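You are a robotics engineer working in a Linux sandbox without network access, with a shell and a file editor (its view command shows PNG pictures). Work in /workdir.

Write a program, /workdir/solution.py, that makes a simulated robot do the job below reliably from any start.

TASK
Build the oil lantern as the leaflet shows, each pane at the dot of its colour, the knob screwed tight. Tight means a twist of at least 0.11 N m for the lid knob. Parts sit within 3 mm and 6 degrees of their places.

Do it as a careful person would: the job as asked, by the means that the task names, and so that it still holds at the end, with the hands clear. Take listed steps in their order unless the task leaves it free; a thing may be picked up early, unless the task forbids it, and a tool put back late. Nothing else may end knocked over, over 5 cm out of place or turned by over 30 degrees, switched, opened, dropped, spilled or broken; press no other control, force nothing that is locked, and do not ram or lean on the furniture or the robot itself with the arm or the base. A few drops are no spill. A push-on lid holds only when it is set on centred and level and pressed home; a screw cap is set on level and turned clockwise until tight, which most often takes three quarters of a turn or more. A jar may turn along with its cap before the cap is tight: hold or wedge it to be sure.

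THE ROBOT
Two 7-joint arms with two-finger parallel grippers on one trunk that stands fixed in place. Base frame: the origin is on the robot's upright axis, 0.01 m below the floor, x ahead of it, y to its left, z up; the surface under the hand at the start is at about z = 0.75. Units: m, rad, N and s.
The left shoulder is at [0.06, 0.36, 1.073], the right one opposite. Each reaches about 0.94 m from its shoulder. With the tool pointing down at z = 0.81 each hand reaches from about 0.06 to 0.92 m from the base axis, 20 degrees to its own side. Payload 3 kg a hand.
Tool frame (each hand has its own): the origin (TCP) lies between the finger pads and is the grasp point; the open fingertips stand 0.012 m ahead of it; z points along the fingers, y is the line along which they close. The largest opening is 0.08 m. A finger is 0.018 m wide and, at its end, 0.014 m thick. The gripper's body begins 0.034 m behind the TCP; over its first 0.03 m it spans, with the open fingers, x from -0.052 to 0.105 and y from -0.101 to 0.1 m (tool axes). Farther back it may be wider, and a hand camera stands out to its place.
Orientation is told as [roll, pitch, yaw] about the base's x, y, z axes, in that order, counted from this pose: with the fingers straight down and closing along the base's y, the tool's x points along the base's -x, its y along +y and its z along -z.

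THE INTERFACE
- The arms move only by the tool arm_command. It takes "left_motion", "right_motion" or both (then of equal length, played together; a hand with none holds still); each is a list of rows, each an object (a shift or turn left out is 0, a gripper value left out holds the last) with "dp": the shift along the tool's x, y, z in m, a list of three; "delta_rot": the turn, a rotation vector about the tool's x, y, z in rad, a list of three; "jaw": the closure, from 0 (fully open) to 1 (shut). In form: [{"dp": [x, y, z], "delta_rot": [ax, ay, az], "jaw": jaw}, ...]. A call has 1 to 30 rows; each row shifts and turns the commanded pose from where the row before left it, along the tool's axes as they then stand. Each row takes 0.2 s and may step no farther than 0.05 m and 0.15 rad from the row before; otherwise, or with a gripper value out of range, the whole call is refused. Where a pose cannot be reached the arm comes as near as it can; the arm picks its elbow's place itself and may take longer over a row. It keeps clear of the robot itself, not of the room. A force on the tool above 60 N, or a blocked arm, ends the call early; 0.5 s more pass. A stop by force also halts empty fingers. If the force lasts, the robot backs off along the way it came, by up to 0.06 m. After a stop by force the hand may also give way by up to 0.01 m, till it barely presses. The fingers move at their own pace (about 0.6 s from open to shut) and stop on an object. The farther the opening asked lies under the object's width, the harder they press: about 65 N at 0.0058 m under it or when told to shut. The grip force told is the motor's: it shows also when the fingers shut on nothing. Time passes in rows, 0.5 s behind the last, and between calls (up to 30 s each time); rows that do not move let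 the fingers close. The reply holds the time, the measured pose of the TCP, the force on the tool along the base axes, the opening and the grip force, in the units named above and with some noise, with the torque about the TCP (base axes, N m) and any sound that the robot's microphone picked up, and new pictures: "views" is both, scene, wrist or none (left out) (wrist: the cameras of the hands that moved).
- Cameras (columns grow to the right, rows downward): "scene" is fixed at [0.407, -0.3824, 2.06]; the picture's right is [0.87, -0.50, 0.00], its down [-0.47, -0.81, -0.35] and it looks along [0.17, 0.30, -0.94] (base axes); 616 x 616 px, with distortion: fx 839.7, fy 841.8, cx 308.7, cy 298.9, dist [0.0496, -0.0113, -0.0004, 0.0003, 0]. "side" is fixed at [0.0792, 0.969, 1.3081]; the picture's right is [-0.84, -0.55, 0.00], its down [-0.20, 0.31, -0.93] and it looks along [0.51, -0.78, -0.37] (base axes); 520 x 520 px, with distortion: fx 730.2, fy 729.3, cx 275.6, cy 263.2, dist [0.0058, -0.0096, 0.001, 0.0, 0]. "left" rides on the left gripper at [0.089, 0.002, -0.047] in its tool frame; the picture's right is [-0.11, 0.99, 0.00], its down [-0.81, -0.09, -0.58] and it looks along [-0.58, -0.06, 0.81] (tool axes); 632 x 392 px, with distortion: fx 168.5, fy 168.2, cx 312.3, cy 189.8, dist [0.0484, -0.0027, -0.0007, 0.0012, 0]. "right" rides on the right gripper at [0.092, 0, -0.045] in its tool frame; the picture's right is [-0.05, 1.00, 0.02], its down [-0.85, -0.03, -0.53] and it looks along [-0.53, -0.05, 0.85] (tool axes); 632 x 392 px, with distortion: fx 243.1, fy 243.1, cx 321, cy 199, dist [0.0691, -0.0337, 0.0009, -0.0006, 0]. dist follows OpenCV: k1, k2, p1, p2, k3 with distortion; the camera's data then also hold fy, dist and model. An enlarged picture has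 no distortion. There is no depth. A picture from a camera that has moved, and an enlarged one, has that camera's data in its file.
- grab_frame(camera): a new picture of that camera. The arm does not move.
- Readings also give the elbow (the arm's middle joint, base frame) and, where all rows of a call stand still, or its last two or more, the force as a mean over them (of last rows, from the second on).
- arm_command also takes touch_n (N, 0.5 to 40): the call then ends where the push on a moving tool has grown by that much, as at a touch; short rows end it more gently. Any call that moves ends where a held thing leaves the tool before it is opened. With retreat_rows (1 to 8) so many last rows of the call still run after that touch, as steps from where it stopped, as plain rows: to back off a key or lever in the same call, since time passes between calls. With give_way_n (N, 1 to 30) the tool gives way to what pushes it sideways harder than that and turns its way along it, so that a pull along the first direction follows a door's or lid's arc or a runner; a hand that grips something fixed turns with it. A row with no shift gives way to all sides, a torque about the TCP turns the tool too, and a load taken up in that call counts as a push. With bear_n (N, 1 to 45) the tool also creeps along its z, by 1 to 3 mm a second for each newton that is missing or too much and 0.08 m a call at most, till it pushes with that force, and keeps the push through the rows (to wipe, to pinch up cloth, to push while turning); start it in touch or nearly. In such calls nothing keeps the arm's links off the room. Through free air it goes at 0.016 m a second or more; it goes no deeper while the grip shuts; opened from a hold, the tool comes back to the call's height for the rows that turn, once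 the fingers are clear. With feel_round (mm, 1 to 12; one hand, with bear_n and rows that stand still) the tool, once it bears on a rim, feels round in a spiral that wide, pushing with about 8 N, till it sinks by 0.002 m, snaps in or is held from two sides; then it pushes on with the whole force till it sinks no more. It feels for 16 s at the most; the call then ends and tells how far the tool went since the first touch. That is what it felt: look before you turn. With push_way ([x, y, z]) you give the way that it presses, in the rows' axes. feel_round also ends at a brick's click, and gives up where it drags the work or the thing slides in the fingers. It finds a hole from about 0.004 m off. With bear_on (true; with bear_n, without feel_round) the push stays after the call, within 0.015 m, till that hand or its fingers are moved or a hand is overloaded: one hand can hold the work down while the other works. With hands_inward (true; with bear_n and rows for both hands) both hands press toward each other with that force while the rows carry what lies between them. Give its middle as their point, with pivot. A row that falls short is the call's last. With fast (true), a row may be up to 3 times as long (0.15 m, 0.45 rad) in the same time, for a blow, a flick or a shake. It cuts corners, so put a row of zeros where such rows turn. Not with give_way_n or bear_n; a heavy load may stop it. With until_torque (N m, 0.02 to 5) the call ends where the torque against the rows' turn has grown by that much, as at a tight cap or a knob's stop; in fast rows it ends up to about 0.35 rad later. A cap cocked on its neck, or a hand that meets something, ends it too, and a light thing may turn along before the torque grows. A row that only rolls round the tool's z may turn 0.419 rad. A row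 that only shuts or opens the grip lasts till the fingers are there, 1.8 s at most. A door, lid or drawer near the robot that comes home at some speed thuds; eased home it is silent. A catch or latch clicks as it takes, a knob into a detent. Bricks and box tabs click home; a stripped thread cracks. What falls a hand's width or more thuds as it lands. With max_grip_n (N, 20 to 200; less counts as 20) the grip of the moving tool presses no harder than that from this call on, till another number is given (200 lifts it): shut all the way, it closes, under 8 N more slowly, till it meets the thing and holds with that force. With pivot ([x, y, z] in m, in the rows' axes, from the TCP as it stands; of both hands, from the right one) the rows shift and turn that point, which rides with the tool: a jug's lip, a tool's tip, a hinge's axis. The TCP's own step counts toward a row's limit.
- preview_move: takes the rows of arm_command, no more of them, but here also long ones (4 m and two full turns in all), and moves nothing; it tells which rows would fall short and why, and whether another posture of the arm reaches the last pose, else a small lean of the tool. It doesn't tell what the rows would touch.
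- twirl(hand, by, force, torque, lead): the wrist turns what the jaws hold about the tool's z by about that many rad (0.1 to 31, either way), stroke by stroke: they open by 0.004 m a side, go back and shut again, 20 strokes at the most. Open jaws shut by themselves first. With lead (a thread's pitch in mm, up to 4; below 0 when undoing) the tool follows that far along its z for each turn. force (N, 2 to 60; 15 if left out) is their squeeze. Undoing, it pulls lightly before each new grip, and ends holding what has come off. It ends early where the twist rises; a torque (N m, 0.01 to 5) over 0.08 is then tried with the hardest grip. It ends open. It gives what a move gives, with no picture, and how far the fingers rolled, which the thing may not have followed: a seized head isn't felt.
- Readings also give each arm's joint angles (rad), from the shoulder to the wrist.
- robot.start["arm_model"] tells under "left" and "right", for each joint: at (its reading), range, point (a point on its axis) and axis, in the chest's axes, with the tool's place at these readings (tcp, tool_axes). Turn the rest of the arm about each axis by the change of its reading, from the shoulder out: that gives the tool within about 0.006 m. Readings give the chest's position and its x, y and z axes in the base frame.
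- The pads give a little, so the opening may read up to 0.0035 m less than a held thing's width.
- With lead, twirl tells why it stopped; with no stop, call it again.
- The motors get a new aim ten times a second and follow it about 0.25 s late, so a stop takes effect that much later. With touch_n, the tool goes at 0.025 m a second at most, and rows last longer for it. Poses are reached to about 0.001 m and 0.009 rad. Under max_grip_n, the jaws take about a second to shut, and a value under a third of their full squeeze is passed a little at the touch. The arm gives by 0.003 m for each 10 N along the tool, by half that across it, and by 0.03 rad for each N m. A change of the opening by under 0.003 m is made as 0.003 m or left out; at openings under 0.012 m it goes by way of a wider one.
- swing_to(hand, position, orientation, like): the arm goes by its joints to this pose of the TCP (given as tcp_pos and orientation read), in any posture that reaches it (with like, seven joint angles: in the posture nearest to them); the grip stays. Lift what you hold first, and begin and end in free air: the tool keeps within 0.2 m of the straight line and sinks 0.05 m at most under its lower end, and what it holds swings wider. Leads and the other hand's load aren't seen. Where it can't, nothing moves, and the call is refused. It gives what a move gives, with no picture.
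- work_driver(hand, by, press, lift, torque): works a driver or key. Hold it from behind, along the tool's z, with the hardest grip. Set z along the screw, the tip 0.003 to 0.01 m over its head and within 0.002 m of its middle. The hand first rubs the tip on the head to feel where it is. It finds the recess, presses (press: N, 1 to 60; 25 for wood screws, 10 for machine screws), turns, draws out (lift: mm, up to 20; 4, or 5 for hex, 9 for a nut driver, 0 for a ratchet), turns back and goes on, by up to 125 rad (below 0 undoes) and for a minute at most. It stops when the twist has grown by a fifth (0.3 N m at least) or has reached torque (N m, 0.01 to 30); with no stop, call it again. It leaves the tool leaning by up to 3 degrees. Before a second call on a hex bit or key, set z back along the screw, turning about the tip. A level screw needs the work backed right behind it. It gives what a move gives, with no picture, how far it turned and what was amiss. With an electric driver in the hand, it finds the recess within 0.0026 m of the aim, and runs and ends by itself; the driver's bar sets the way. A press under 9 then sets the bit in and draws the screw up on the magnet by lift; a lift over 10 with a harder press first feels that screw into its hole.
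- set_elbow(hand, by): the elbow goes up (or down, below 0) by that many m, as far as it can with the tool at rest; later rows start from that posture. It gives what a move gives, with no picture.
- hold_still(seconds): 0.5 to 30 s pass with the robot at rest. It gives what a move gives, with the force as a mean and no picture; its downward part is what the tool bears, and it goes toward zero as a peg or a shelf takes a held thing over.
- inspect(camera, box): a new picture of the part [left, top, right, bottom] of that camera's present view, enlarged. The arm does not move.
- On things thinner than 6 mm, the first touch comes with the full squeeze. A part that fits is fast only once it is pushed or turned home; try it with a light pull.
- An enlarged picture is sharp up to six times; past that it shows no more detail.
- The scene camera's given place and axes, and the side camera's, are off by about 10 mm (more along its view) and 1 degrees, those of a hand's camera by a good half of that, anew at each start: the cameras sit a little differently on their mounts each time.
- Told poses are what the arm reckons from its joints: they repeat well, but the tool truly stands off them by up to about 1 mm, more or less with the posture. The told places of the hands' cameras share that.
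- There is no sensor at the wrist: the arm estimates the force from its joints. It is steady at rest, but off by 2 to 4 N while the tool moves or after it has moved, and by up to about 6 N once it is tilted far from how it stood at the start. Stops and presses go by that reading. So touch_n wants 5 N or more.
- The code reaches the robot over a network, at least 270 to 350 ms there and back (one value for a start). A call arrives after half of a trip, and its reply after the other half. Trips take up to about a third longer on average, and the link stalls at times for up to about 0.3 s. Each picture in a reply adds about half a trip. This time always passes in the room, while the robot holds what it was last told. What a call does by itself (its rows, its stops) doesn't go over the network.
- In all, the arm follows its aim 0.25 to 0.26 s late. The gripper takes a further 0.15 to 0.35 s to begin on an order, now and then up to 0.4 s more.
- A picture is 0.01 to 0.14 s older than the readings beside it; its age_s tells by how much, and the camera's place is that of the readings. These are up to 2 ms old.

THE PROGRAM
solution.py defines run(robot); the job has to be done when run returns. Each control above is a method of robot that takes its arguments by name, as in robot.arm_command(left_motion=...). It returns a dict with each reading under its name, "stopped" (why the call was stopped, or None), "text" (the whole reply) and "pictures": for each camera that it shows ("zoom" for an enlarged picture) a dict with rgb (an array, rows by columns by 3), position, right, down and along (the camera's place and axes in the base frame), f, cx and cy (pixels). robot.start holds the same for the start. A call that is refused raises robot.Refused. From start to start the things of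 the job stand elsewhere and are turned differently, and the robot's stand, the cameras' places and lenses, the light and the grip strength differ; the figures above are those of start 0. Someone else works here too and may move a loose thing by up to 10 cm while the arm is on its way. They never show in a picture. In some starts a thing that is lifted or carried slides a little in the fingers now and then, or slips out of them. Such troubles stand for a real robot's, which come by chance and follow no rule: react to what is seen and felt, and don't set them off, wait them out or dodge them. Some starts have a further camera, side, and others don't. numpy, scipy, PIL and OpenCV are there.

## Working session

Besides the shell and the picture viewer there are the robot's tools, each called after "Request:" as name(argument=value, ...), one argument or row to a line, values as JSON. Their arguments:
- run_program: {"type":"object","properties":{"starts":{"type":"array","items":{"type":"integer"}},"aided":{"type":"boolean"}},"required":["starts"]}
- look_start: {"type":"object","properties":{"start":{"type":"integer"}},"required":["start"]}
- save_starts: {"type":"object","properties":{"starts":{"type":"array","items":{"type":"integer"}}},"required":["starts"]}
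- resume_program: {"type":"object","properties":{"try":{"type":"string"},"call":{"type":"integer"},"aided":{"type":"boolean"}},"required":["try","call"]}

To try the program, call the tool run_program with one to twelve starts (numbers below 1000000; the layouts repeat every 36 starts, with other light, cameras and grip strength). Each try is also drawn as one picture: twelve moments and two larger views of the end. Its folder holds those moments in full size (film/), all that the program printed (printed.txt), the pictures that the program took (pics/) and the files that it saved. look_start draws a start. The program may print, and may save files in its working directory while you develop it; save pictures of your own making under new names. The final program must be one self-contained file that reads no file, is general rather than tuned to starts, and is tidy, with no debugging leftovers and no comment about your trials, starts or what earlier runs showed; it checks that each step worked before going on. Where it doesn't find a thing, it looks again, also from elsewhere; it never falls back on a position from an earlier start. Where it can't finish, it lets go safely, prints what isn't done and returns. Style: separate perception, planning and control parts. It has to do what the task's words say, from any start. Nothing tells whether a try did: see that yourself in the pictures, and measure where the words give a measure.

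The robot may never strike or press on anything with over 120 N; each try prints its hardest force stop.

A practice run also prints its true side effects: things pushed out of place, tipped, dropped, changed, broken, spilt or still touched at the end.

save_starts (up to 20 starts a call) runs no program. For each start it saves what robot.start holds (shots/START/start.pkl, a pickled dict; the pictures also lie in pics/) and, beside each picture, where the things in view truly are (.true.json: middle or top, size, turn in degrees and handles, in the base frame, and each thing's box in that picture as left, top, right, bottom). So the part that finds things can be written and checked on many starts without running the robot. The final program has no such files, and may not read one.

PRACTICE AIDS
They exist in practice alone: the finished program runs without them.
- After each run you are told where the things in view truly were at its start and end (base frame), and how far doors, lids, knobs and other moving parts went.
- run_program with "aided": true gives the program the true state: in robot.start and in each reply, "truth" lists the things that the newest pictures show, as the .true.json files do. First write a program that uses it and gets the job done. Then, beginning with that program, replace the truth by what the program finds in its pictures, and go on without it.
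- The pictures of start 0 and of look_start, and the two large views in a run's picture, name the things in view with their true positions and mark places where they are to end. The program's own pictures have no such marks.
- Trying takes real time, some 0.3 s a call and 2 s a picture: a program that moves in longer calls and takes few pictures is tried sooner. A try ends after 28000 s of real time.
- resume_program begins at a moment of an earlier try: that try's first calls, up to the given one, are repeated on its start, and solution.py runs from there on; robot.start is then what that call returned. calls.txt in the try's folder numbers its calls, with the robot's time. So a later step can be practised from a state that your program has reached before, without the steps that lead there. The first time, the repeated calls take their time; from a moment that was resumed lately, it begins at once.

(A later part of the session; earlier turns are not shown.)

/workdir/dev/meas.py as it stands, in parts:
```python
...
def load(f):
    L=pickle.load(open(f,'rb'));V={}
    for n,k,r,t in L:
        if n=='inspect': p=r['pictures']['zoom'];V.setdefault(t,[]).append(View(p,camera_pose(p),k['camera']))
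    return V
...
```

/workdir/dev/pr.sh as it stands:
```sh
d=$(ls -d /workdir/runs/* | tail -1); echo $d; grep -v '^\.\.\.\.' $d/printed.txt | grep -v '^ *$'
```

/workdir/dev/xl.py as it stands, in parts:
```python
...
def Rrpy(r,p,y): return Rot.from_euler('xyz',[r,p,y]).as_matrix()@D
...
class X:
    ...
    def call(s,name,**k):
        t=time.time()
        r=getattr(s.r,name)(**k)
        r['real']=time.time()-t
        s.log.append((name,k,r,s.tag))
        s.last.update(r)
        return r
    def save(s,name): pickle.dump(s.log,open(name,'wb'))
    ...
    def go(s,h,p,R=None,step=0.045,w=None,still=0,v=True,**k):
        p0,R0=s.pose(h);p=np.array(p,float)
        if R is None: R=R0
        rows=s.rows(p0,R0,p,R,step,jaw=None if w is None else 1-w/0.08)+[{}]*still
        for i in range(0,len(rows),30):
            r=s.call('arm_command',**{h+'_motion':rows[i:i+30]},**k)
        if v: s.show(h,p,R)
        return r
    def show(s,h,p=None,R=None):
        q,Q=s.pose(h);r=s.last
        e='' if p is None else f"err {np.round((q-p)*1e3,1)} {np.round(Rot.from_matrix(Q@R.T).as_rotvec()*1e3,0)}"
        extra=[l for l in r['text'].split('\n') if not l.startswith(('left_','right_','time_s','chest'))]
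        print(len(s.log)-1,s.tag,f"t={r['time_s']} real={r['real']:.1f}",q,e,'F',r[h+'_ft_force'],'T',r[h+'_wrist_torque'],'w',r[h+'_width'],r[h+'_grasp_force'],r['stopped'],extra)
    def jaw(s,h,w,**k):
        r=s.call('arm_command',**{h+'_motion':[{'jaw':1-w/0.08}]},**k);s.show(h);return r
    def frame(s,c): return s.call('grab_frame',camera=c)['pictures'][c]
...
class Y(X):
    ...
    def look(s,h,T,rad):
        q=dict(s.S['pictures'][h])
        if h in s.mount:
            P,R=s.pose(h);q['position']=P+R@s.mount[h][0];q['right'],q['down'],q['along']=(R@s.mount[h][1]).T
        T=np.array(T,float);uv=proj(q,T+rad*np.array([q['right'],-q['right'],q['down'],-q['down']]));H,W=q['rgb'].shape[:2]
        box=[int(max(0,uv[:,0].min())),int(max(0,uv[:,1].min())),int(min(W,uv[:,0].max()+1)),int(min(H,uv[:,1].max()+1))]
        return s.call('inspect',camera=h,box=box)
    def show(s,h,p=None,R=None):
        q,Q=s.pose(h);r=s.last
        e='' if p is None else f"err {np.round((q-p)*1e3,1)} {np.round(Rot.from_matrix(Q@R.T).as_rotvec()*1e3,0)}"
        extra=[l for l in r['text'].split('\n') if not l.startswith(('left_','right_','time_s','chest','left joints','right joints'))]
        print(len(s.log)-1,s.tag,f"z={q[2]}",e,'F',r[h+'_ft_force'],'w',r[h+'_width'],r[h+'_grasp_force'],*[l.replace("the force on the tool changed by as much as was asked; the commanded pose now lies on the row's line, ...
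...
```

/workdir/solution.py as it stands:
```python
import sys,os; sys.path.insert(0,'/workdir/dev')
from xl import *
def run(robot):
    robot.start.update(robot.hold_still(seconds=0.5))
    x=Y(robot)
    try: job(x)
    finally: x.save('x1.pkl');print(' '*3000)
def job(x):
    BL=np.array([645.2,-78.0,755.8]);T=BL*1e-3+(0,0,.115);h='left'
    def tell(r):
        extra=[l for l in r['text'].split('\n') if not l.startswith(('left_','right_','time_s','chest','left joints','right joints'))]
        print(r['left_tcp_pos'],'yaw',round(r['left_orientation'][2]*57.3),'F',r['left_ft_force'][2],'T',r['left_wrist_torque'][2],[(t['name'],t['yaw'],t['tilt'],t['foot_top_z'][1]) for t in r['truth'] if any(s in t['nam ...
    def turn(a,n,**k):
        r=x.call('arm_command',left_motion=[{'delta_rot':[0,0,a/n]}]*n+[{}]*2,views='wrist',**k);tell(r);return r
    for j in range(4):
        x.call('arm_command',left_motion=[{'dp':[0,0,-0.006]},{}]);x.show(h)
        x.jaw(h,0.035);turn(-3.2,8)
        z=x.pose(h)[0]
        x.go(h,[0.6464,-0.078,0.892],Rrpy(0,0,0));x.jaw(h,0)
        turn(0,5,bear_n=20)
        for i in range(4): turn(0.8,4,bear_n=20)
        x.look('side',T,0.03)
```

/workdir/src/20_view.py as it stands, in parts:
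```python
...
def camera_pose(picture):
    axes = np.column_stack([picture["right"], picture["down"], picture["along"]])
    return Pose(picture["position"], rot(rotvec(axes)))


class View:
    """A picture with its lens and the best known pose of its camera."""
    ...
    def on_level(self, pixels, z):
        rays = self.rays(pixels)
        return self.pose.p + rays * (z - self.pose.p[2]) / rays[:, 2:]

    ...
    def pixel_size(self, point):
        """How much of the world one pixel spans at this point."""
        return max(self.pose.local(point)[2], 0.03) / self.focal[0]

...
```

View /workdir/view/a.png

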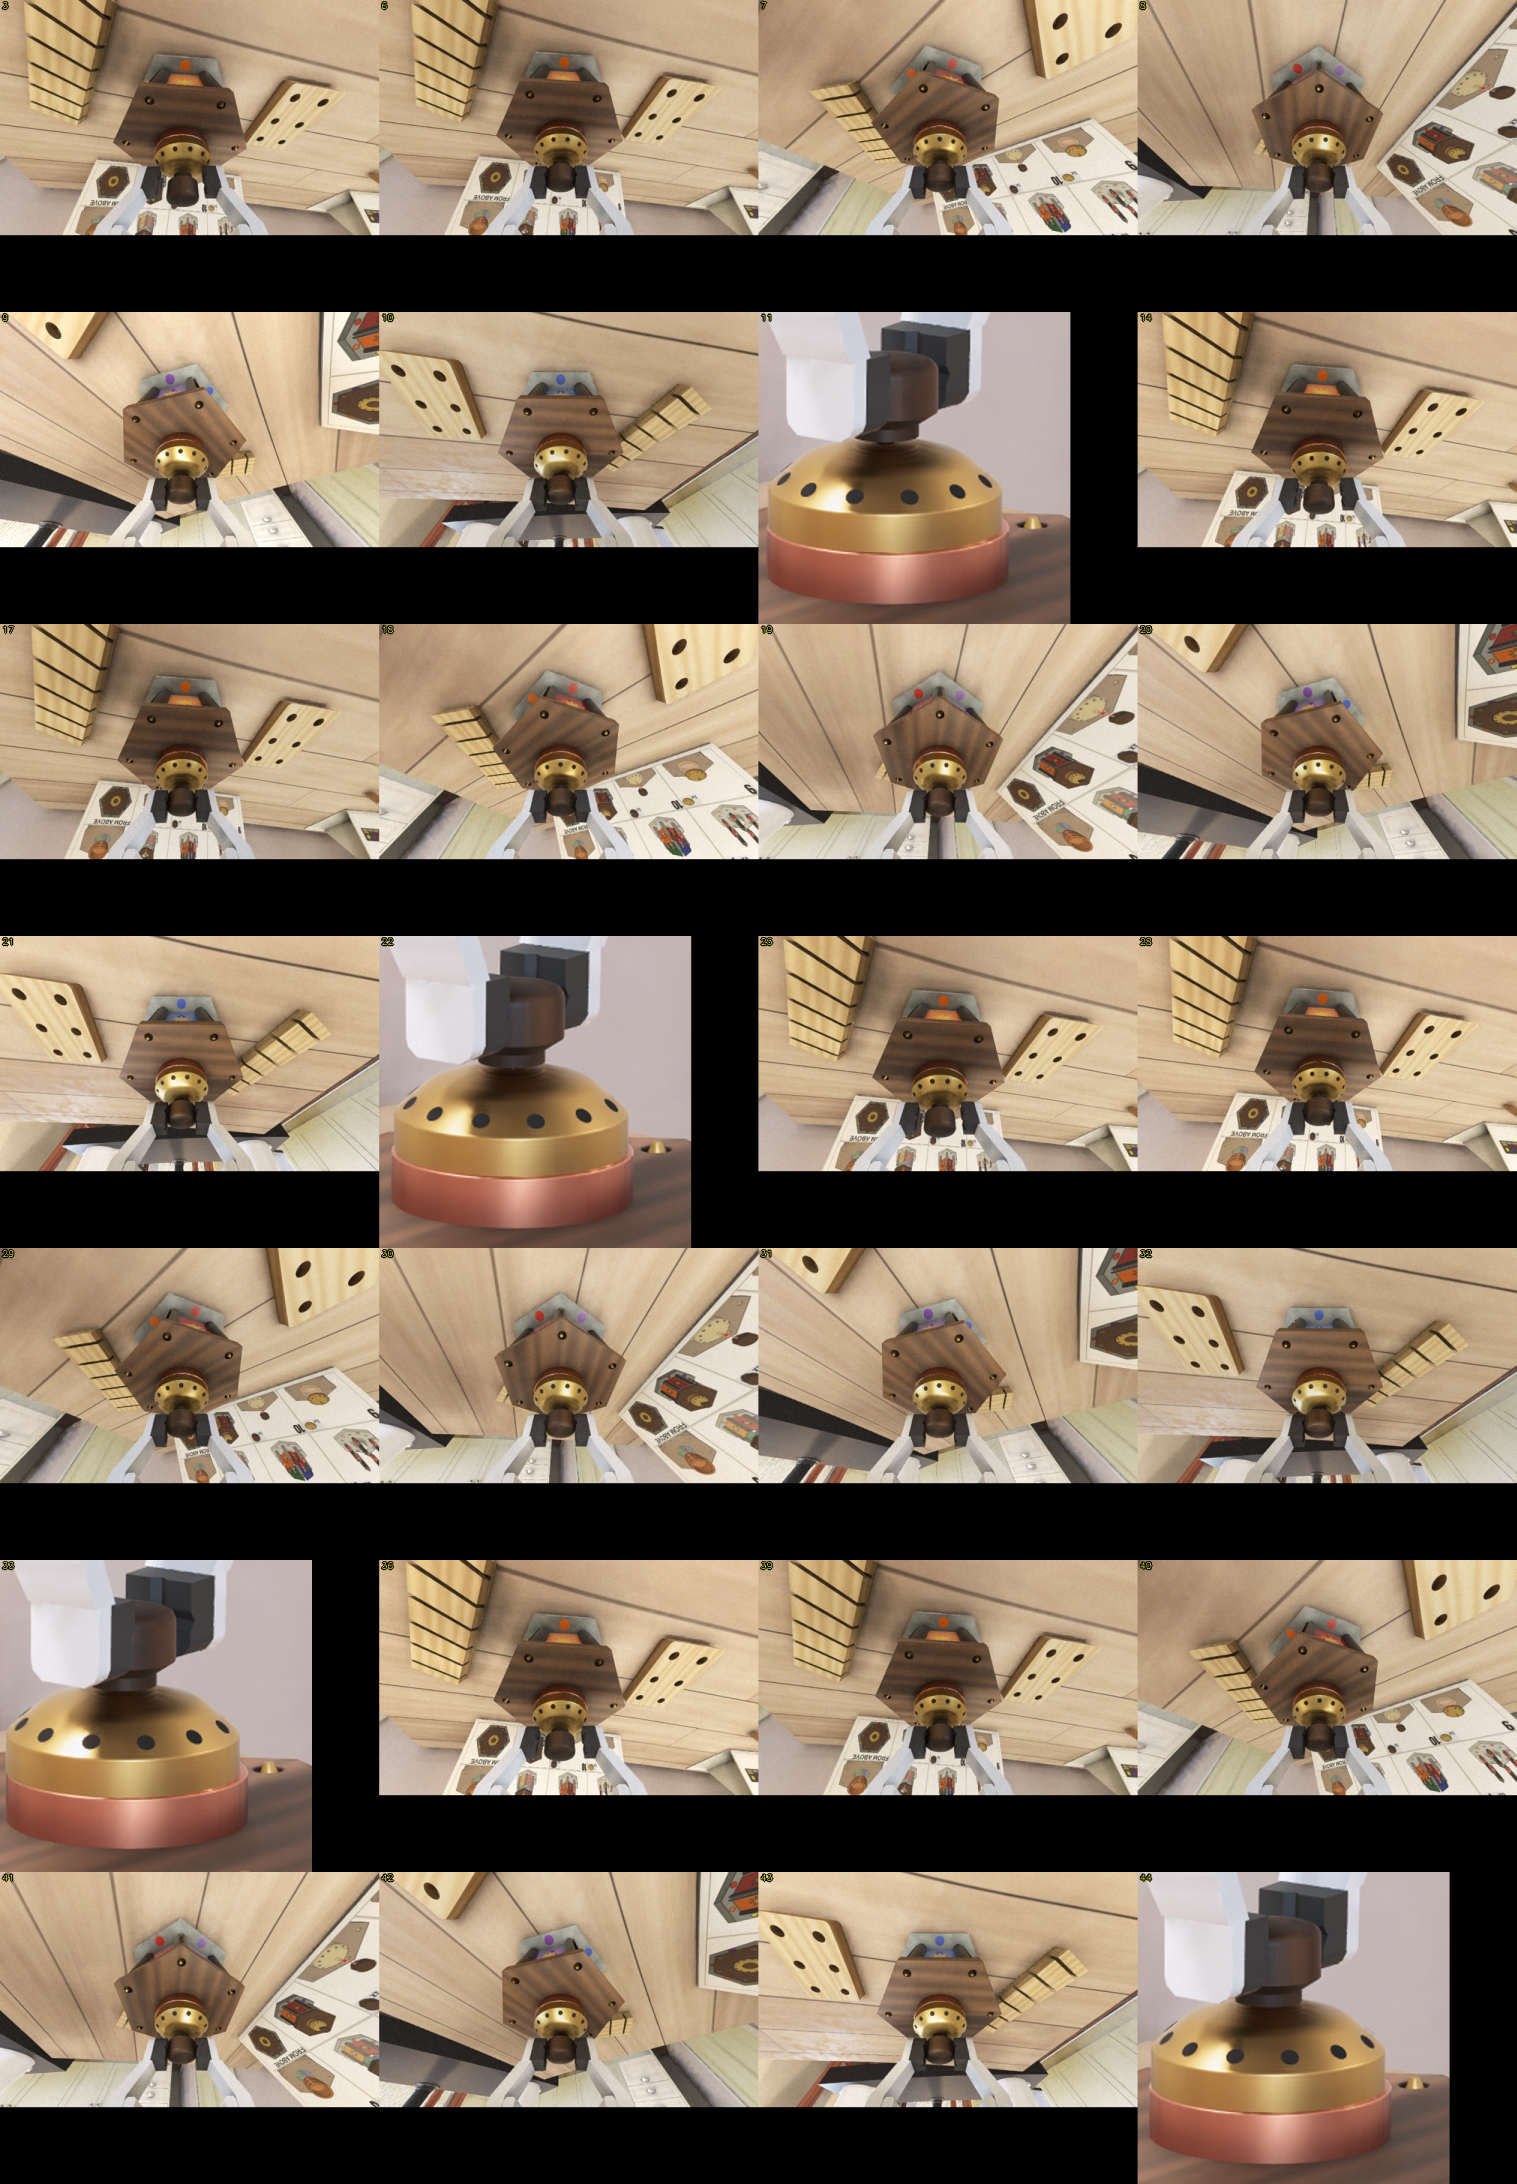

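```bash
cd /workdir && tail -1 runs/013_start4/calls.txt; sed -i 's/for j in range(4):/for j in range(3):/; s/\[0,0,-0.006\]/[0,0,-0.012]/' solution.py
```

```text
356 680.4 s inspect
```

Request:
resume_program(
  try="013_start4",
  call=356,
  aided=true,
)

```text
start 4: the program ran to its end; ended at 740 s after 34 calls; force stops 0; side effects: ol knob is still touched; picture: runs/014_start4/film.png
truly, at the start (base frame, m): grooved post middle [0.64, 0.15, 0.798], turned -158.0 degrees; grooved post middle [0.63, 0.102, 0.798], turned -31.0 degrees; grooved post middle [0.686, 0.141, 0.798], turned 62.0 degrees; grooved post middle [0.676, 0.093, 0.798], turned 169.0 degrees; grooved post middle [0.732, 0.132, 0.798], turned -171.0 degrees; grooved post middle [0.722, 0.084, 0.798], turned 84.0 degrees; red pane middle [0.623, -0.267, 0.783], turned -127.0 degrees; orange pane middle [0.569, -0.227, 0.783], turned -127.0 degrees; yellow pane middle [0.516, -0.187, 0.783], turned 53.0 degrees; green pane middle [0.542, -0.207, 0.783], turned -127.0 degrees; blue pane middle [0.596, -0.247, 0.783], turned -127.0 degrees; purple pane middle [0.65, -0.287, 0.783], turned 53.0 degrees; drip dish middle [0.801, 0.047, 0.746], turned -101.0 degrees; candle cup middle [0.685, 0.204, 0.75], turned 24.0 degrees; votive candle middle [0.8, -0.356, 0.755], turned 47.0 degrees; lantern crown middle [0.497, -0.344, 0.744], turned -115.0 degrees
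truly, at the end (base frame, m): grooved post middle [0.642, -0.136, 0.795], turned 145.0 degrees; grooved post middle [0.699, -0.054, 0.795], turned 25.0 degrees; grooved post middle [0.594, -0.103, 0.795], turned 85.0 degrees; grooved post middle [0.651, -0.021, 0.795], turned -155.0 degrees; grooved post middle [0.599, -0.046, 0.795], turned 145.0 degrees; grooved post middle [0.694, -0.111, 0.795], turned 85.0 degrees; red pane middle [0.625, -0.033, 0.794], turned -155.0 degrees; orange pane middle [0.596, -0.075, 0.794], turned -95.0 degrees; yellow pane middle [0.618, -0.12, 0.794], turned -35.0 degrees; green pane middle [0.668, -0.123, 0.794], turned -154.0 degrees; blue pane middle [0.696, -0.082, 0.794], turned -95.0 degrees; purple pane middle [0.675, -0.037, 0.794], turned -35.0 degrees; lantern crown middle [0.647, -0.079, 0.84], turned -95.0 degrees; oil bowl middle [0.648, -0.079, 0.845], turned 46.0 degrees; pierced lid middle [0.649, -0.079, 0.866], turned -12.0 degrees; lid knob middle [0.649, -0.079, 0.884], turned -17.0 degrees
```

```bash
cd /workdir && bash dev/pr.sh | cut -c1-300; tail -1 $(ls -d runs/* | tail -1)/calls.txt
```

```text
/workdir/runs/014_start4
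1  z=0.8913  F [-0.2, -0.3, -0.1] w 0.0223 36.8
2  z=0.8913  F [-0.1, -0.1, -1.0] w 0.0355 0.0
[0.6462, -0.078, 0.8902] yaw 0 F -1.5 T 0.05 [('oil bowl', 95.0, 0, 0.856), ('pierced lid', -48.0, 0, 0.882), ('lid knob', 173.0, 0, 0.893)] 16 []
4  z=0.8931 err [0.3 0.2 1.1] [ 2.  2. -4.] F [0.5, -1.2, -1.2] w 0.0355 0.0
5  z=0.8932  F [0.5, -1.6, -1.3] w 0.0221 35.9
[0.6475, -0.0783, 0.8933] yaw 0 F 20.0 T 0.05 [('oil bowl', 95.0, 0, 0.856), ('pierced lid', -48.0, 0, 0.883), ('lid knob', 173.0, 0, 0.893)] 16 []
[0.647, -0.0787, 0.8931] yaw -46 F 20.1 T 0.04 [('oil bowl', 95.0, 0, 0.856), ('pierced lid', -48.0, 0, 0.882), ('lid knob', 127.0, 0, 0.893)] 16 []
[0.6471, -0.0791, 0.8928] yaw -92 F 20.5 T 0.02 [('oil bowl', 95.0, 0, 0.856), ('pierced lid', -48.0, 0, 0.883), ('lid knob', 81.0, 0, 0.893)] 16 []
[0.6469, -0.0789, 0.8926] yaw -137 F 20.0 T 0.03 [('oil bowl', 95.0, 0, 0.856), ('pierced lid', -48.0, 0, 0.882), ('lid knob', 35.0, 0, 0.893)] 16 []
[0.6473, -0.0782, 0.8925] yaw 177 F 19.7 T 0.0 [('oil bowl', 95.0, 0, 0.856), ('pierced lid', -48.0, 0, 0.883), ('lid knob', -11.0, 0, 0.893)] 16 []
12  z=0.8934  F [1.8, -0.5, -0.6] w 0.0221 36.1
13  z=0.8936  F [1.9, -0.4, -0.6] w 0.035 0.0
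[0.6469, -0.0776, 0.8936] yaw 0 F -1.7 T -0.01 [('oil bowl', 95.0, 0, 0.856), ('pierced lid', -48.0, 0, 0.882), ('lid knob', -11.0, 0, 0.893)] 16 []
15  z=0.8914 err [-0.3  0.2 -0.6] [-2. -0.  5.] F [-1.4, -0.1, -0.5] w 0.035 0.0
16  z=0.8915  F [-1.3, -0.1, -0.4] w 0.0221 36.0
[0.6465, -0.0782, 0.8916] yaw 0 F 19.5 T 0.02 [('oil bowl', 95.0, 0, 0.856), ('pierced lid', -48.0, 0, 0.882), ('lid knob', -11.0, 0, 0.893)] 16 []
[0.6477, -0.0783, 0.8915] yaw -45 F 19.7 T 0.16 [('oil bowl', 94.0, 0, 0.856), ('pierced lid', -52.0, 0, 0.883), ('lid knob', -57.0, 0, 0.893)] 16 []
[0.6479, -0.0783, 0.8912] yaw -91 F 18.4 T 0.18 [('oil bowl', 76.0, 0, 0.856), ('pierced lid', -97.0, 0, 0.882), ('lid knob', -103.0, 0, 0.893)] 16 []
[0.648, -0.0788, 0.8911] yaw -137 F 19.9 T -0.04 [('oil bowl', 75.0, 0, 0.856), ('pierced lid', -143.0, 0, 0.882), ('lid knob', -149.0, 0, 0.893)] 16 []
[0.6478, -0.0792, 0.8908] yaw 177 F 19.7 T 0.04 [('oil bowl', 74.0, 0, 0.856), ('pierced lid', 171.0, 0, 0.882), ('lid knob', 166.0, 0, 0.893)] 16 []
23  z=0.891  F [2.5, 0.7, 1.1] w 0.0221 36.3
24  z=0.8897  F [1.1, 1.5, -1.2] w 0.035 0.0
[0.6461, -0.0781, 0.89] yaw 0 F -0.8 T 0.03 [('oil bowl', 74.0, 0, 0.856), ('pierced lid', 170.0, 0, 0.882), ('lid knob', 165.0, 0, 0.893)] 16 []
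26  z=0.8915 err [-0.2 -0.1 -0.5] [-2.  2.  2.] F [0.7, -0.9, -0.5] w 0.035 0.1
27  z=0.8915  F [0.7, -1.0, -0.5] w 0.0221 36.2
[0.647, -0.0785, 0.8918] yaw 0 F 19.2 T 0.12 [('oil bowl', 74.0, 0, 0.856), ('pierced lid', 170.0, 0, 0.883), ('lid knob', 165.0, 0, 0.893)] 16 []
[0.6479, -0.0789, 0.8913] yaw -45 F 21.0 T 0.19 [('oil bowl', 56.0, 0, 0.856), ('pierced lid', 125.0, 0, 0.882), ('lid knob', 120.0, 0, 0.893)] 16 []
[0.6481, -0.0793, 0.8913] yaw -92 F 19.6 T 0.21 [('oil bowl', 51.0, 0, 0.856), ('pierced lid', 79.0, 0, 0.882), ('lid knob', 74.0, 0, 0.893)] 16 []
[0.6478, -0.0792, 0.8912] yaw -138 F 18.8 T 0.13 [('oil bowl', 48.0, 0, 0.856), ('pierced lid', 34.0, 0, 0.882), ('lid knob', 28.0, 0, 0.893)] 16 []
[0.648, -0.079, 0.891] yaw 177 F 20.0 T 0.09 [('oil bowl', 46.0, 0, 0.856), ('pierced lid', -12.0, 0, 0.882), ('lid knob', -17.0, 0, 0.893)] 16 []
390 739.5 s inspect
```

```bash
cd /workdir && python3 - <<'EOF'
s=open('solution.py').read()
i=s.index("    for j in range(3):")
s=s[:i]+'''    def rel(r):
        t={t['name']:t for t in r['truth']}
        print('   rel',(t['lid knob']['yaw']-t['pierced lid']['yaw']+180)%360-180)
    def series(n,a,**k):
        T=[x.call('arm_command',left_motion=[{'delta_rot':[0,0,a]}],**k)['left_wrist_torque'][2] for i in range(n)]
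        print('series',k,a,np.mean(T).round(3),np.std(T).round(3),T);rel(turn(0,1,**k))
    rel(turn(0,5,bear_n=40));rel(turn(-1.2,6,bear_n=40))
    x.call('arm_command',left_motion=[{'dp':[0,0,-0.012]}]*2+[{}]);x.show(h)
    x.jaw(h,0.035);turn(-3.2,8)
    x.go(h,[0.6464,-0.078,0.893],Rrpy(0,0,1.2));x.jaw(h,0,max_grip_n=200)
    turn(0,5,bear_n=5)
    series(12,0.05,bear_n=5)
    rel(turn(0.8,4,bear_n=5))
    for f in (5,10,20,30,45):
        turn(0,5,bear_n=f);series(14,0.05,bear_n=f)
    x.look('side',T,0.03)
'''
open('solution.py','w').write(s)
EOF
```

```text
(no output)
```

Request:
resume_program(
  try="014_start4",
  call=390,
  aided=true,
)

```text
start 4: the program ran to its end; ended at 861 s after 104 calls; force stops 0; side effects: ol knob is still touched; picture: runs/015_start4/film.png
truly, at the start (base frame, m): grooved post middle [0.64, 0.15, 0.798], turned -158.0 degrees; grooved post middle [0.63, 0.102, 0.798], turned -31.0 degrees; grooved post middle [0.686, 0.141, 0.798], turned 62.0 degrees; grooved post middle [0.676, 0.093, 0.798], turned 169.0 degrees; grooved post middle [0.732, 0.132, 0.798], turned -171.0 degrees; grooved post middle [0.722, 0.084, 0.798], turned 84.0 degrees; red pane middle [0.623, -0.267, 0.783], turned -127.0 degrees; orange pane middle [0.569, -0.227, 0.783], turned -127.0 degrees; yellow pane middle [0.516, -0.187, 0.783], turned 53.0 degrees; green pane middle [0.542, -0.207, 0.783], turned -127.0 degrees; blue pane middle [0.596, -0.247, 0.783], turned -127.0 degrees; purple pane middle [0.65, -0.287, 0.783], turned 53.0 degrees; drip dish middle [0.801, 0.047, 0.746], turned -101.0 degrees; candle cup middle [0.685, 0.204, 0.75], turned 24.0 degrees; votive candle middle [0.8, -0.356, 0.755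], turned 47.0 degrees; lantern crown middle [0.497, -0.344, 0.744], turned -115.0 degrees
truly, at the end (base frame, m): grooved post middle [0.642, -0.136, 0.795], turned 144.0 degrees; grooved post middle [0.7, -0.055, 0.795], turned 25.0 degrees; grooved post middle [0.594, -0.103, 0.795], turned 84.0 degrees; grooved post middle [0.653, -0.021, 0.795], turned -155.0 degrees; grooved post middle [0.6, -0.045, 0.795], turned 145.0 degrees; grooved post middle [0.694, -0.112, 0.795], turned 85.0 degrees; red pane middle [0.626, -0.033, 0.794], turned -155.0 degrees; orange pane middle [0.597, -0.074, 0.794], turned -95.0 degrees; yellow pane middle [0.618, -0.12, 0.794], turned -35.0 degrees; green pane middle [0.668, -0.124, 0.794], turned -155.0 degrees; blue pane middle [0.697, -0.084, 0.794], turned -95.0 degrees; purple pane middle [0.677, -0.038, 0.794], turned -35.0 degrees; lantern crown middle [0.648, -0.079, 0.84], turned -96.0 degrees; oil bowl middle [0.649, -0.08, 0.845], turned 39.0 degrees; pierced lid middle [0.65, -0.08, 0.866], turned 143.0 degrees; lid knob middle [0.65, -0.08, 0.884], turned 138.0 degrees
```

```bash
cd /workdir && bash dev/pr.sh | cut -c1-300; tail -1 $(ls -d runs/* | tail -1)/calls.txt
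```

```text
/workdir/runs/015_start4
[0.649, -0.0797, 0.8907] yaw 177 F 39.9 T 0.05 [('oil bowl', 46.0, 0, 0.856), ('pierced lid', -12.0, 0, 0.883), ('lid knob', -17.0, 0, 0.893)] 16 []
   rel -5.0
[0.649, -0.0801, 0.8903] yaw -115 F 39.2 T -0.03 [('oil bowl', 46.0, 0, 0.856), ('pierced lid', -11.0, 0, 0.882), ('lid knob', 51.0, 0, 0.893)] 16 []
   rel 62.0
3  z=0.8906  F [-1.5, -1.2, 0.2] w 0.0221 36.4
4  z=0.8905  F [-1.3, -0.8, -1.3] w 0.035 0.0
[0.6459, -0.0782, 0.8906] yaw 69 F -1.9 T 0.08 [('oil bowl', 47.0, 0, 0.856), ('pierced lid', -12.0, 0, 0.882), ('lid knob', 51.0, 0, 0.893)] 16 []
6  z=0.893 err [ 0.6 -0.1  0. ] [ 2. -1.  1.] F [-1.7, -0.4, -1.3] w 0.035 0.1
7  z=0.8932  F [-1.6, -0.4, -1.3] w 0.0218 36.1
[0.6472, -0.078, 0.8932] yaw 69 F 4.0 T 0.06 [('oil bowl', 47.0, 0, 0.856), ('pierced lid', -12.0, 0, 0.882), ('lid knob', 52.0, 0, 0.893)] 16 []
series {'bear_n': 5} 0.05 0.122 0.041 [0.06, 0.2, 0.09, 0.11, 0.11, 0.09, 0.1, 0.14, 0.12, 0.2, 0.1, 0.15]
[0.6473, -0.078, 0.8931] yaw 35 F 3.9 T 0.16 [('oil bowl', 47.0, 0, 0.856), ('pierced lid', -13.0, 0, 0.882), ('lid knob', 18.0, 0, 0.893)] 16 []
   rel 31.0
[0.6471, -0.0777, 0.893] yaw -11 F 6.4 T 0.11 [('oil bowl', 46.0, 0, 0.856), ('pierced lid', -35.0, 0, 0.882), ('lid knob', -28.0, 0, 0.893)] 16 []
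   rel 7.0
[0.6474, -0.0779, 0.893] yaw -11 F 4.9 T 0.1 [('oil bowl', 46.0, 0, 0.856), ('pierced lid', -35.0, 0, 0.882), ('lid knob', -28.0, 0, 0.893)] 16 []
series {'bear_n': 5} 0.05 0.078 0.07 [-0.1, 0.07, 0.17, 0.03, 0.16, 0.09, 0.09, 0.13, 0.13, 0.04, 0.08, 0.11, -0.02, 0.11]
[0.6475, -0.0781, 0.893] yaw -51 F 4.0 T 0.11 [('oil bowl', 44.0, 0, 0.856), ('pierced lid', -73.0, 0, 0.882), ('lid knob', -68.0, 0, 0.893)] 16 []
   rel 5.0
[0.6475, -0.0781, 0.893] yaw -51 F 10.6 T 0.1 [('oil bowl', 44.0, 0, 0.856), ('pierced lid', -73.0, 0, 0.882), ('lid knob', -68.0, 0, 0.893)] 16 []
series {'bear_n': 10} 0.05 0.107 0.075 [0.08, 0.22, 0.18, 0.13, 0.17, 0.18, 0.17, 0.16, 0.01, 0.12, -0.02, 0.01, 0.07, 0.02]
[0.6477, -0.0787, 0.8928] yaw -91 F 10.8 T 0.01 [('oil bowl', 42.0, 0, 0.856), ('pierced lid', -107.0, 0, 0.882), ('lid knob', -108.0, 0, 0.893)] 16 []
   rel -1.0
[0.6479, -0.0788, 0.8928] yaw -91 F 19.8 T -0.02 [('oil bowl', 42.0, 0, 0.856), ('pierced lid', -107.0, 0, 0.882), ('lid knob', -108.0, 0, 0.893)] 16 []
series {'bear_n': 20} 0.05 0.183 0.088 [0.15, 0.19, 0.22, 0.26, 0.2, 0.31, 0.16, 0.21, 0.21, 0.28, 0.19, 0.14, -0.07, 0.11]
[0.649, -0.079, 0.8925] yaw -131 F 20.5 T 0.09 [('oil bowl', 41.0, 0, 0.856), ('pierced lid', -142.0, 0, 0.882), ('lid knob', -147.0, 0, 0.893)] 16 []
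   rel -5.0
[0.6491, -0.079, 0.8924] yaw -131 F 29.2 T 0.06 [('oil bowl', 41.0, 0, 0.856), ('pierced lid', -142.0, 0, 0.882), ('lid knob', -147.0, 0, 0.893)] 16 []
series {'bear_n': 30} 0.05 0.281 0.07 [0.17, 0.26, 0.31, 0.2, 0.28, 0.39, 0.32, 0.28, 0.44, 0.27, 0.29, 0.28, 0.27, 0.18]
[0.6496, -0.0798, 0.8921] yaw -171 F 30.1 T 0.15 [('oil bowl', 40.0, 0, 0.856), ('pierced lid', 179.0, 0, 0.882), ('lid knob', 174.0, 0, 0.893)] 16 []
   rel -5.0
[0.6502, -0.0799, 0.892] yaw -172 F 44.2 T 0.11 [('oil bowl', 40.0, 0, 0.856), ('pierced lid', 179.0, 0, 0.882), ('lid knob', 174.0, 0, 0.893)] 16 []
series {'bear_n': 45} 0.05 0.379 0.081 [0.36, 0.42, 0.46, 0.34, 0.59, 0.33, 0.38, 0.44, 0.32, 0.34, 0.23, 0.33, 0.36, 0.4]
[0.6507, -0.0804, 0.8886] yaw 149 F 45.3 T 0.32 [('oil bowl', 39.0, 0, 0.856), ('pierced lid', 143.0, 0, 0.882), ('lid knob', 138.0, 0, 0.893)] 16 []
   rel -5.0
494 860.2 s inspect
```

```bash
cd /workdir && python3 -c "
import pickle,json,glob,numpy as np
for s in list(range(20))+[36,40,72]:
    S=pickle.load(open(f'shots/{s}/start.pkl','rb'));p=S['pictures']['scene']
    T=json.load(open(glob.glob(f'shots/{s}/pics/*scene.true.json')[0]))
    T=T if isinstance(T,list) else T.get('things',T)
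    C=np.array([t['centre'] for t in T])
    print(s,np.round(p['position'],2),round(p['f']),p['rgb'].shape[:2],S['pictures']['left']['rgb'].shape[:2],'side' in S['pictures'],'L',np.round(S['left_tcp_pos'],2),'R',np.round(S['right_tcp_pos'],2),C.min(0)[:2],C.max(0)[:2],len(T))
print(S['arm_model']['left'])
print({k:v for k,v in p.items() if k!='rgb'})
"; grep -l preview runs/*/calls.txt; grep -h -i -A3 "short\|posture" runs/00*/printed.txt | cut -c1-400 | head -20; sed -n 1,30p dev/mont.py
```

```text
0 [ 0.41 -0.38  2.06] 840 (616, 616) (392, 632) True L [0.62 0.32 1.06] R [ 0.54 -0.23  0.99] [ 0.596 -0.326] [0.917 0.353] 16
1 [ 0.68 -0.15  1.78] 553 (616, 616) (392, 632) True L [0.4  0.32 1.  ] R [ 0.48 -0.08  1.04] [ 0.461 -0.294] [0.77 0.38] 16
2 [ 0.72 -0.19  1.79] 570 (616, 616) (392, 632) True L [0.54 0.22 1.04] R [ 0.49 -0.22  1.07] [ 0.379 -0.338] [0.721 0.398] 16
3 [0.84 0.16 1.76] 626 (616, 616) (392, 632) True L [0.53 0.29 1.02] R [ 0.63 -0.16  1.04] [ 0.539 -0.344] [0.885 0.28 ] 16
4 [0.45 0.02 1.79] 553 (616, 616) (392, 632) True L [0.5  0.23 1.06] R [ 0.59 -0.23  0.99] [ 0.497 -0.356] [0.801 0.204] 16
5 [ 0.38 -0.24  1.72] 564 (616, 616) (392, 632) True L [0.65 0.25 1.07] R [ 0.52 -0.27  0.99] [ 0.54  -0.302] [0.801 0.375] 16
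6 [0.63 0.15 1.77] 679 (616, 616) (392, 632) True L [0.5  0.22 1.09] R [ 0.49 -0.25  1.04] [ 0.454 -0.482] [0.866 0.121] 16
7 [ 0.42 -0.11  1.82] 658 (616, 616) (392, 632) True L [0.63 0.13 1.03] R [ 0.41 -0.35  1.02] [ 0.389 -0.524] [0.746 0.041] 16
8 [ 0.44 -0.24  1.75] 568 (616, 616) (392, 632) True L [0.5  0.41 1.04] R [ 0.51 -0.13  1.01] [ 0.411 -0.236] [0.779 0.524] 16
9 [ 0.36 -0.35  1.79] 528 (616, 616) (392, 632) True L [0.57 0.03 1.05] R [ 0.45 -0.37  0.99] [ 0.361 -0.48 ] [0.733 0.086] 16
10 [ 0.53 -0.2   1.79] 597 (616, 616) (392, 632) True L [0.52 0.34 1.07] R [ 0.5  -0.13  1.04] [ 0.413 -0.214] [0.761 0.377] 16
11 [0.37 0.26 2.12] 856 (616, 616) (392, 632) True L [0.43 0.29 1.03] R [ 0.56 -0.11  1.04] [ 0.478 -0.322] [0.806 0.336] 16
12 [ 0.72 -0.05  1.83] 673 (616, 616) (392, 632) True L [0.66 0.18 1.08] R [ 0.6  -0.26  1.07] [ 0.509 -0.406] [0.866 0.304] 16
13 [0.75 0.08 1.82] 585 (616, 616) (392, 632) True L [0.51 0.15 1.01] R [ 0.54 -0.33  1.06] [ 0.454 -0.367] [0.796 0.307] 16
14 [0.71 0.02 1.79] 616 (616, 616) (392, 632) True L [0.6  0.26 0.99] R [ 0.54 -0.32  1.05] [ 0.501 -0.476] [0.858 0.113] 16
15 [ 0.71 -0.09  1.82] 581 (616, 616) (392, 632) True L [0.54 0.43 0.99] R [ 0.66 -0.04  0.99] [ 0.497 -0.299] [0.842 0.378] 16
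16 [0.45 0.24 1.77] 744 (616, 616) (392, 632) True L [0.5  0.22 1.03] R [ 0.57 -0.25  1.07] [ 0.49  -0.392] [0.88  0.169] 16
17 [ 0.37 -0.27  1.87] 766 (616, 616) (392, 632) True L [0.53 0.28 1.04] R [ 0.41 -0.6   0.98] [ 0.486 -0.25 ] [0.784 0.302] 16
18 [ 0.35 -0.26  1.76] 525 (616, 616) (392, 632) True L [0.61 0.23 0.98] R [ 0.52 -0.26  0.97] [ 0.491 -0.401] [0.85  0.187] 16
19 [0.48 0.3  1.76] 710 (616, 616) (392, 632) True L [0.46 0.31 1.08] R [ 0.65 -0.16  1.03] [ 0.546 -0.316] [0.841 0.279] 16
36 [ 0.59 -0.3   1.74] 589 (616, 616) (392, 632) True L [0.6  0.31 1.  ] R [ 0.48 -0.23  1.06] [ 0.596 -0.326] [0.917 0.353] 16
40 [0.29 0.1  1.73] 647 (616, 616) (392, 632) True L [0.53 0.29 1.01] R [ 0.58 -0.27  1.04] [ 0.497 -0.356] [0.801 0.204] 16
72 [0.42 0.15 1.74] 590 (616, 616) (392, 632) True L [0.59 0.36 1.07] R [ 0.5  -0.17  1.01] [ 0.596 -0.326] [0.917 0.353] 16
{'at': [-0.00454, -0.04939, -0.00314, 2.13349, -0.00052, 1.05732, -0.00733], 'range': [[-2.86234, 2.86234], [-1.72788, 1.72788], [-2.86234, 2.86234], [0.10472, 3.03687], [-2.86234, 2.86234], [-0.57596, 3.12414], [-3.64774, 2.07694]], 'point': [[0.06, 0.36, 0.0], [0.06, 0.36, 0.0], [0.0444, 0.3599, 0.3156], [0.1268, 0.3606, 0.3197], [0.5018, 0.3634, 0.2029], [0.5018, 0.3634, 0.2029], [0.5898, 0.3641, 0.0959]], 'axis': [[0.0, 0.0, -1.0], [-0.0045, 1.0, 0.0], [0.0493, 0.0002, -0.9988], [-0.0077, 1.0, -0.0002], [-0.871, -0.0066, 0.4912], [-0.0074, 1.0, 0.0002], [-0.0001, -0.0002, 1.0]], 'slides': [False, False, False, False, False, False, False], 'tcp': [0.5898, 0.3641, -0.0041], 'tool_axes': [[-1.0, -0.0001, -0.0001], [-0.0001, 1.0, 0.0002], [0.0001, 0.0002, -1.0]]}
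{'position': array([0.4201, 0.1546, 1.7406]), 'right': array([-0.4145, -0.91  ,  0.    ]), 'down': array([-0.8723,  0.3973, -0.285 ]), 'along': array([ 0.2594, -0.1181, -0.9585]), 'f': 590.2, 'cx': 305.2, 'cy': 310.8, 'fy': 591.9, 'dist': array([ 0.0647, -0.0329, -0.0018,  0.001 ,  0.    ]), 'model': 'radial', 'age_s': 0.05}
runs/004_start4/calls.txt
right hand would fall short: row 1 (row 1: the arm is stretched; short by 0.051 m and 0.0 rad; no clear posture reaches the last pose from here)
import sys,cv2,numpy as np
def mont(files,out,cols=3,scale=1.0,labels=None):
    ims=[cv2.imread(f) if isinstance(f,str) else f for f in files]
    h=max(i.shape[0] for i in ims);w=max(i.shape[1] for i in ims)
    rows=(len(ims)+cols-1)//cols
    M=np.zeros((rows*h,cols*w,3),np.uint8)
    for k,i in enumerate(ims):
        i=i.copy()
        l=labels[k] if labels else (files[k][-40:] if isinstance(files[k],str) else str(k))
        cv2.putText(i,l,(3,14),0,0.5,(0,0,0),3);cv2.putText(i,l,(3,14),0,0.5,(0,255,255),1)
        M[k//cols*h:k//cols*h+i.shape[0],k%cols*w:k%cols*w+i.shape[1]]=i
    if scale!=1: M=cv2.resize(M,None,fx=scale,fy=scale,interpolation=cv2.INTER_AREA if scale<1 else cv2.INTER_CUBIC)
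    cv2.imwrite(out,M)
if __name__=='__main__':
    mont(sys.argv[4:],sys.argv[1],int(sys.argv[2]),float(sys.argv[3]))
```

```bash
cd /workdir && python3 dev/mont.py view/a.png 3 0.9 shots/0/pics/*scene.png shots/3/pics/*scene.png shots/6/pics/*scene.png shots/14/pics/*scene.png shots/16/pics/*scene.png shots/0/pics/*side.png
```

```text
(no output)
```

View /workdir/view/a.png

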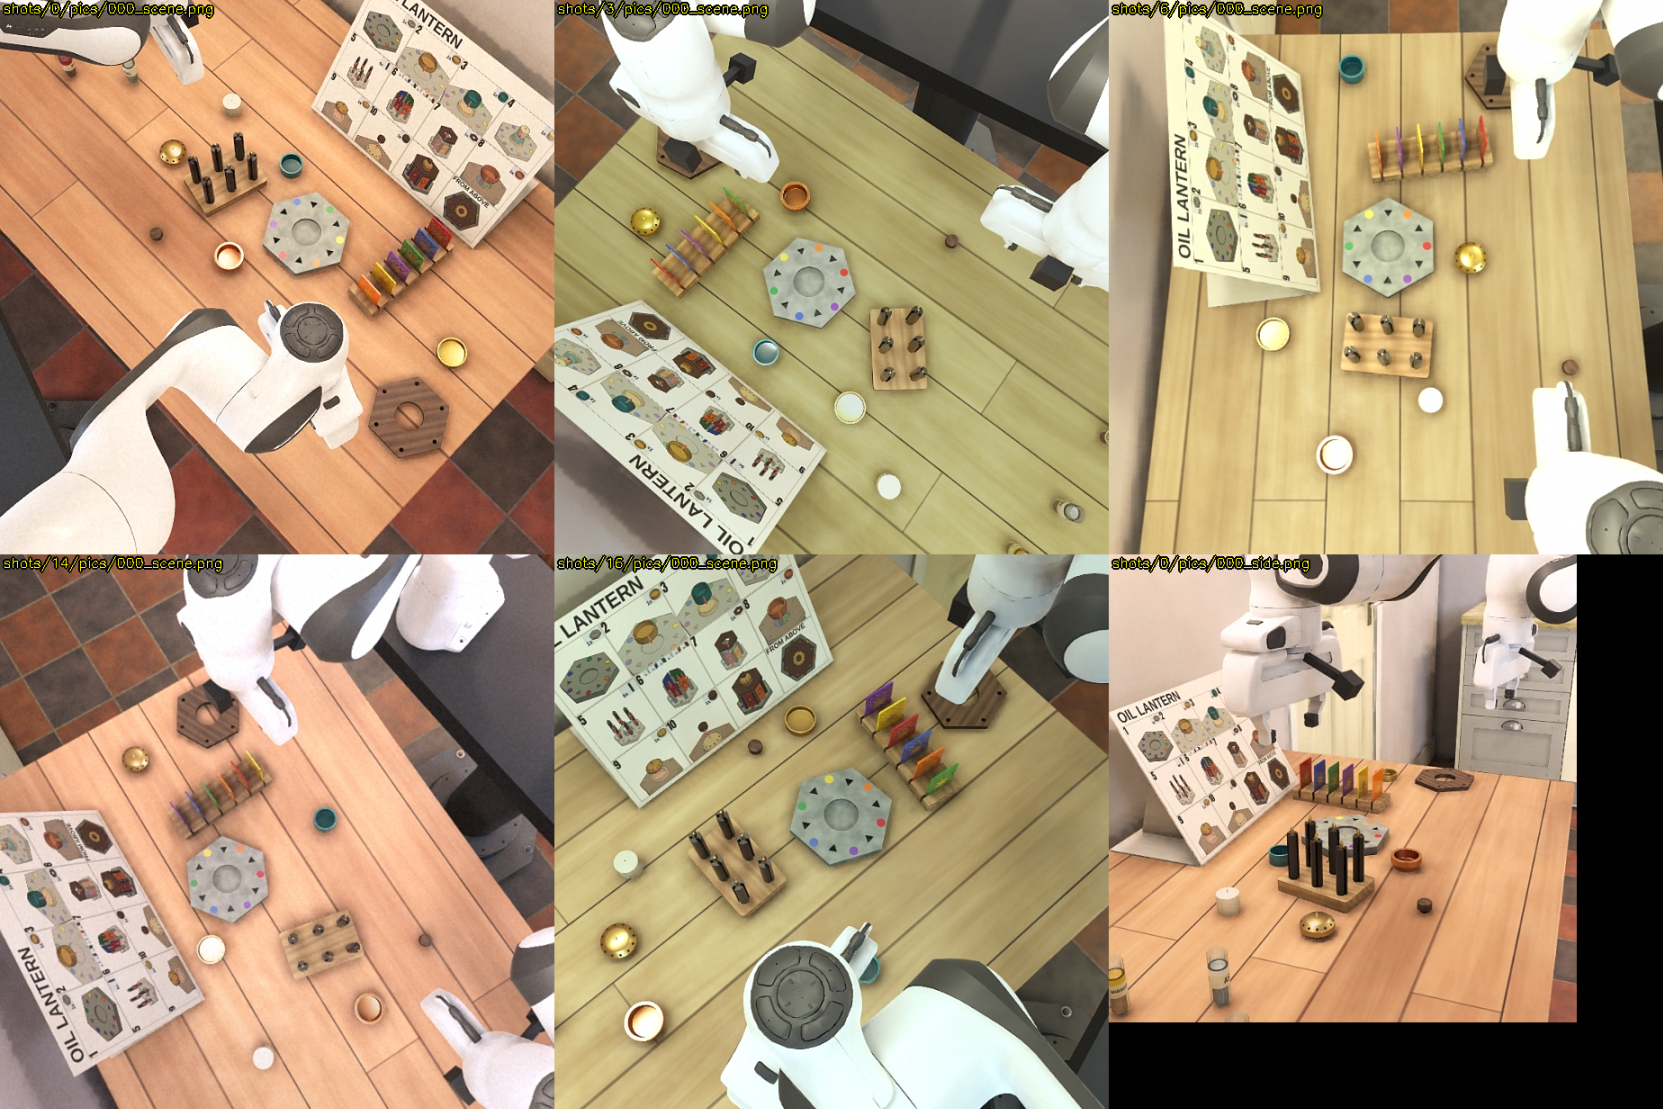

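```bash
cd /workdir && cat > solution.py <<'EOF'
import sys,os; sys.path.insert(0,'/workdir/dev')
from xl import *
import meas as M
def run(robot):
    x=X(robot)
    try: job(x)
    finally: x.save('x1.pkl');print(' '*3000)
def job(x):
    x.tag='hand'
    for h,s in(('left',1),('right',-1)):
        x.go(h,[0.28,0.5*s,1.02],Rrpy(0,0,0.5*s))
    x.tag='scene';p=x.frame('scene');v=M.View(p,M.camera_pose(p))
    size=int(0.36/v.pixel_size(np.array([0.65,0,0.75])));n=int(np.ceil((616-size)/(0.72*size)))+1
    x.tag='tile'
    for a in np.linspace(0,616-size,n).astype(int):
        for b in np.linspace(0,616-size,n).astype(int):
            g=np.linspace(0.1,0.9,5)*size
            P=v.on_level([(a+i,b+j) for i in g for j in g],0.75)
            if ((P[:,0]>0.3)&(P[:,0]<0.98)&(abs(P[:,1])<0.6)).any(): x.call('inspect',camera='scene',box=[int(a),int(b),int(a+size),int(b+size)])
    print(x.call('preview_move',left_motion=[{'dp':[-0.1,0,0]}])['text'])
    x.tag='hand'
    x.go('left',[0.7,0.1,1.1],Rrpy(0,-0.9,0));print([t for t in x.call('grab_frame',camera='left')['truth'] if 'pane' not in t['name'] and 'post' not in t['name']])
    x.go('left',[0.45,0.25,1.0],Rrpy(0,0.3,0));x.frame('left')
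    x.go('left',[0.28,0.5,1.02],Rrpy(0,0,0.5))
    x.go('right',[0.45,-0.25,1.0],Rrpy(0,0.3,0));x.frame('right')
EOF
```

```text
(no output)
```

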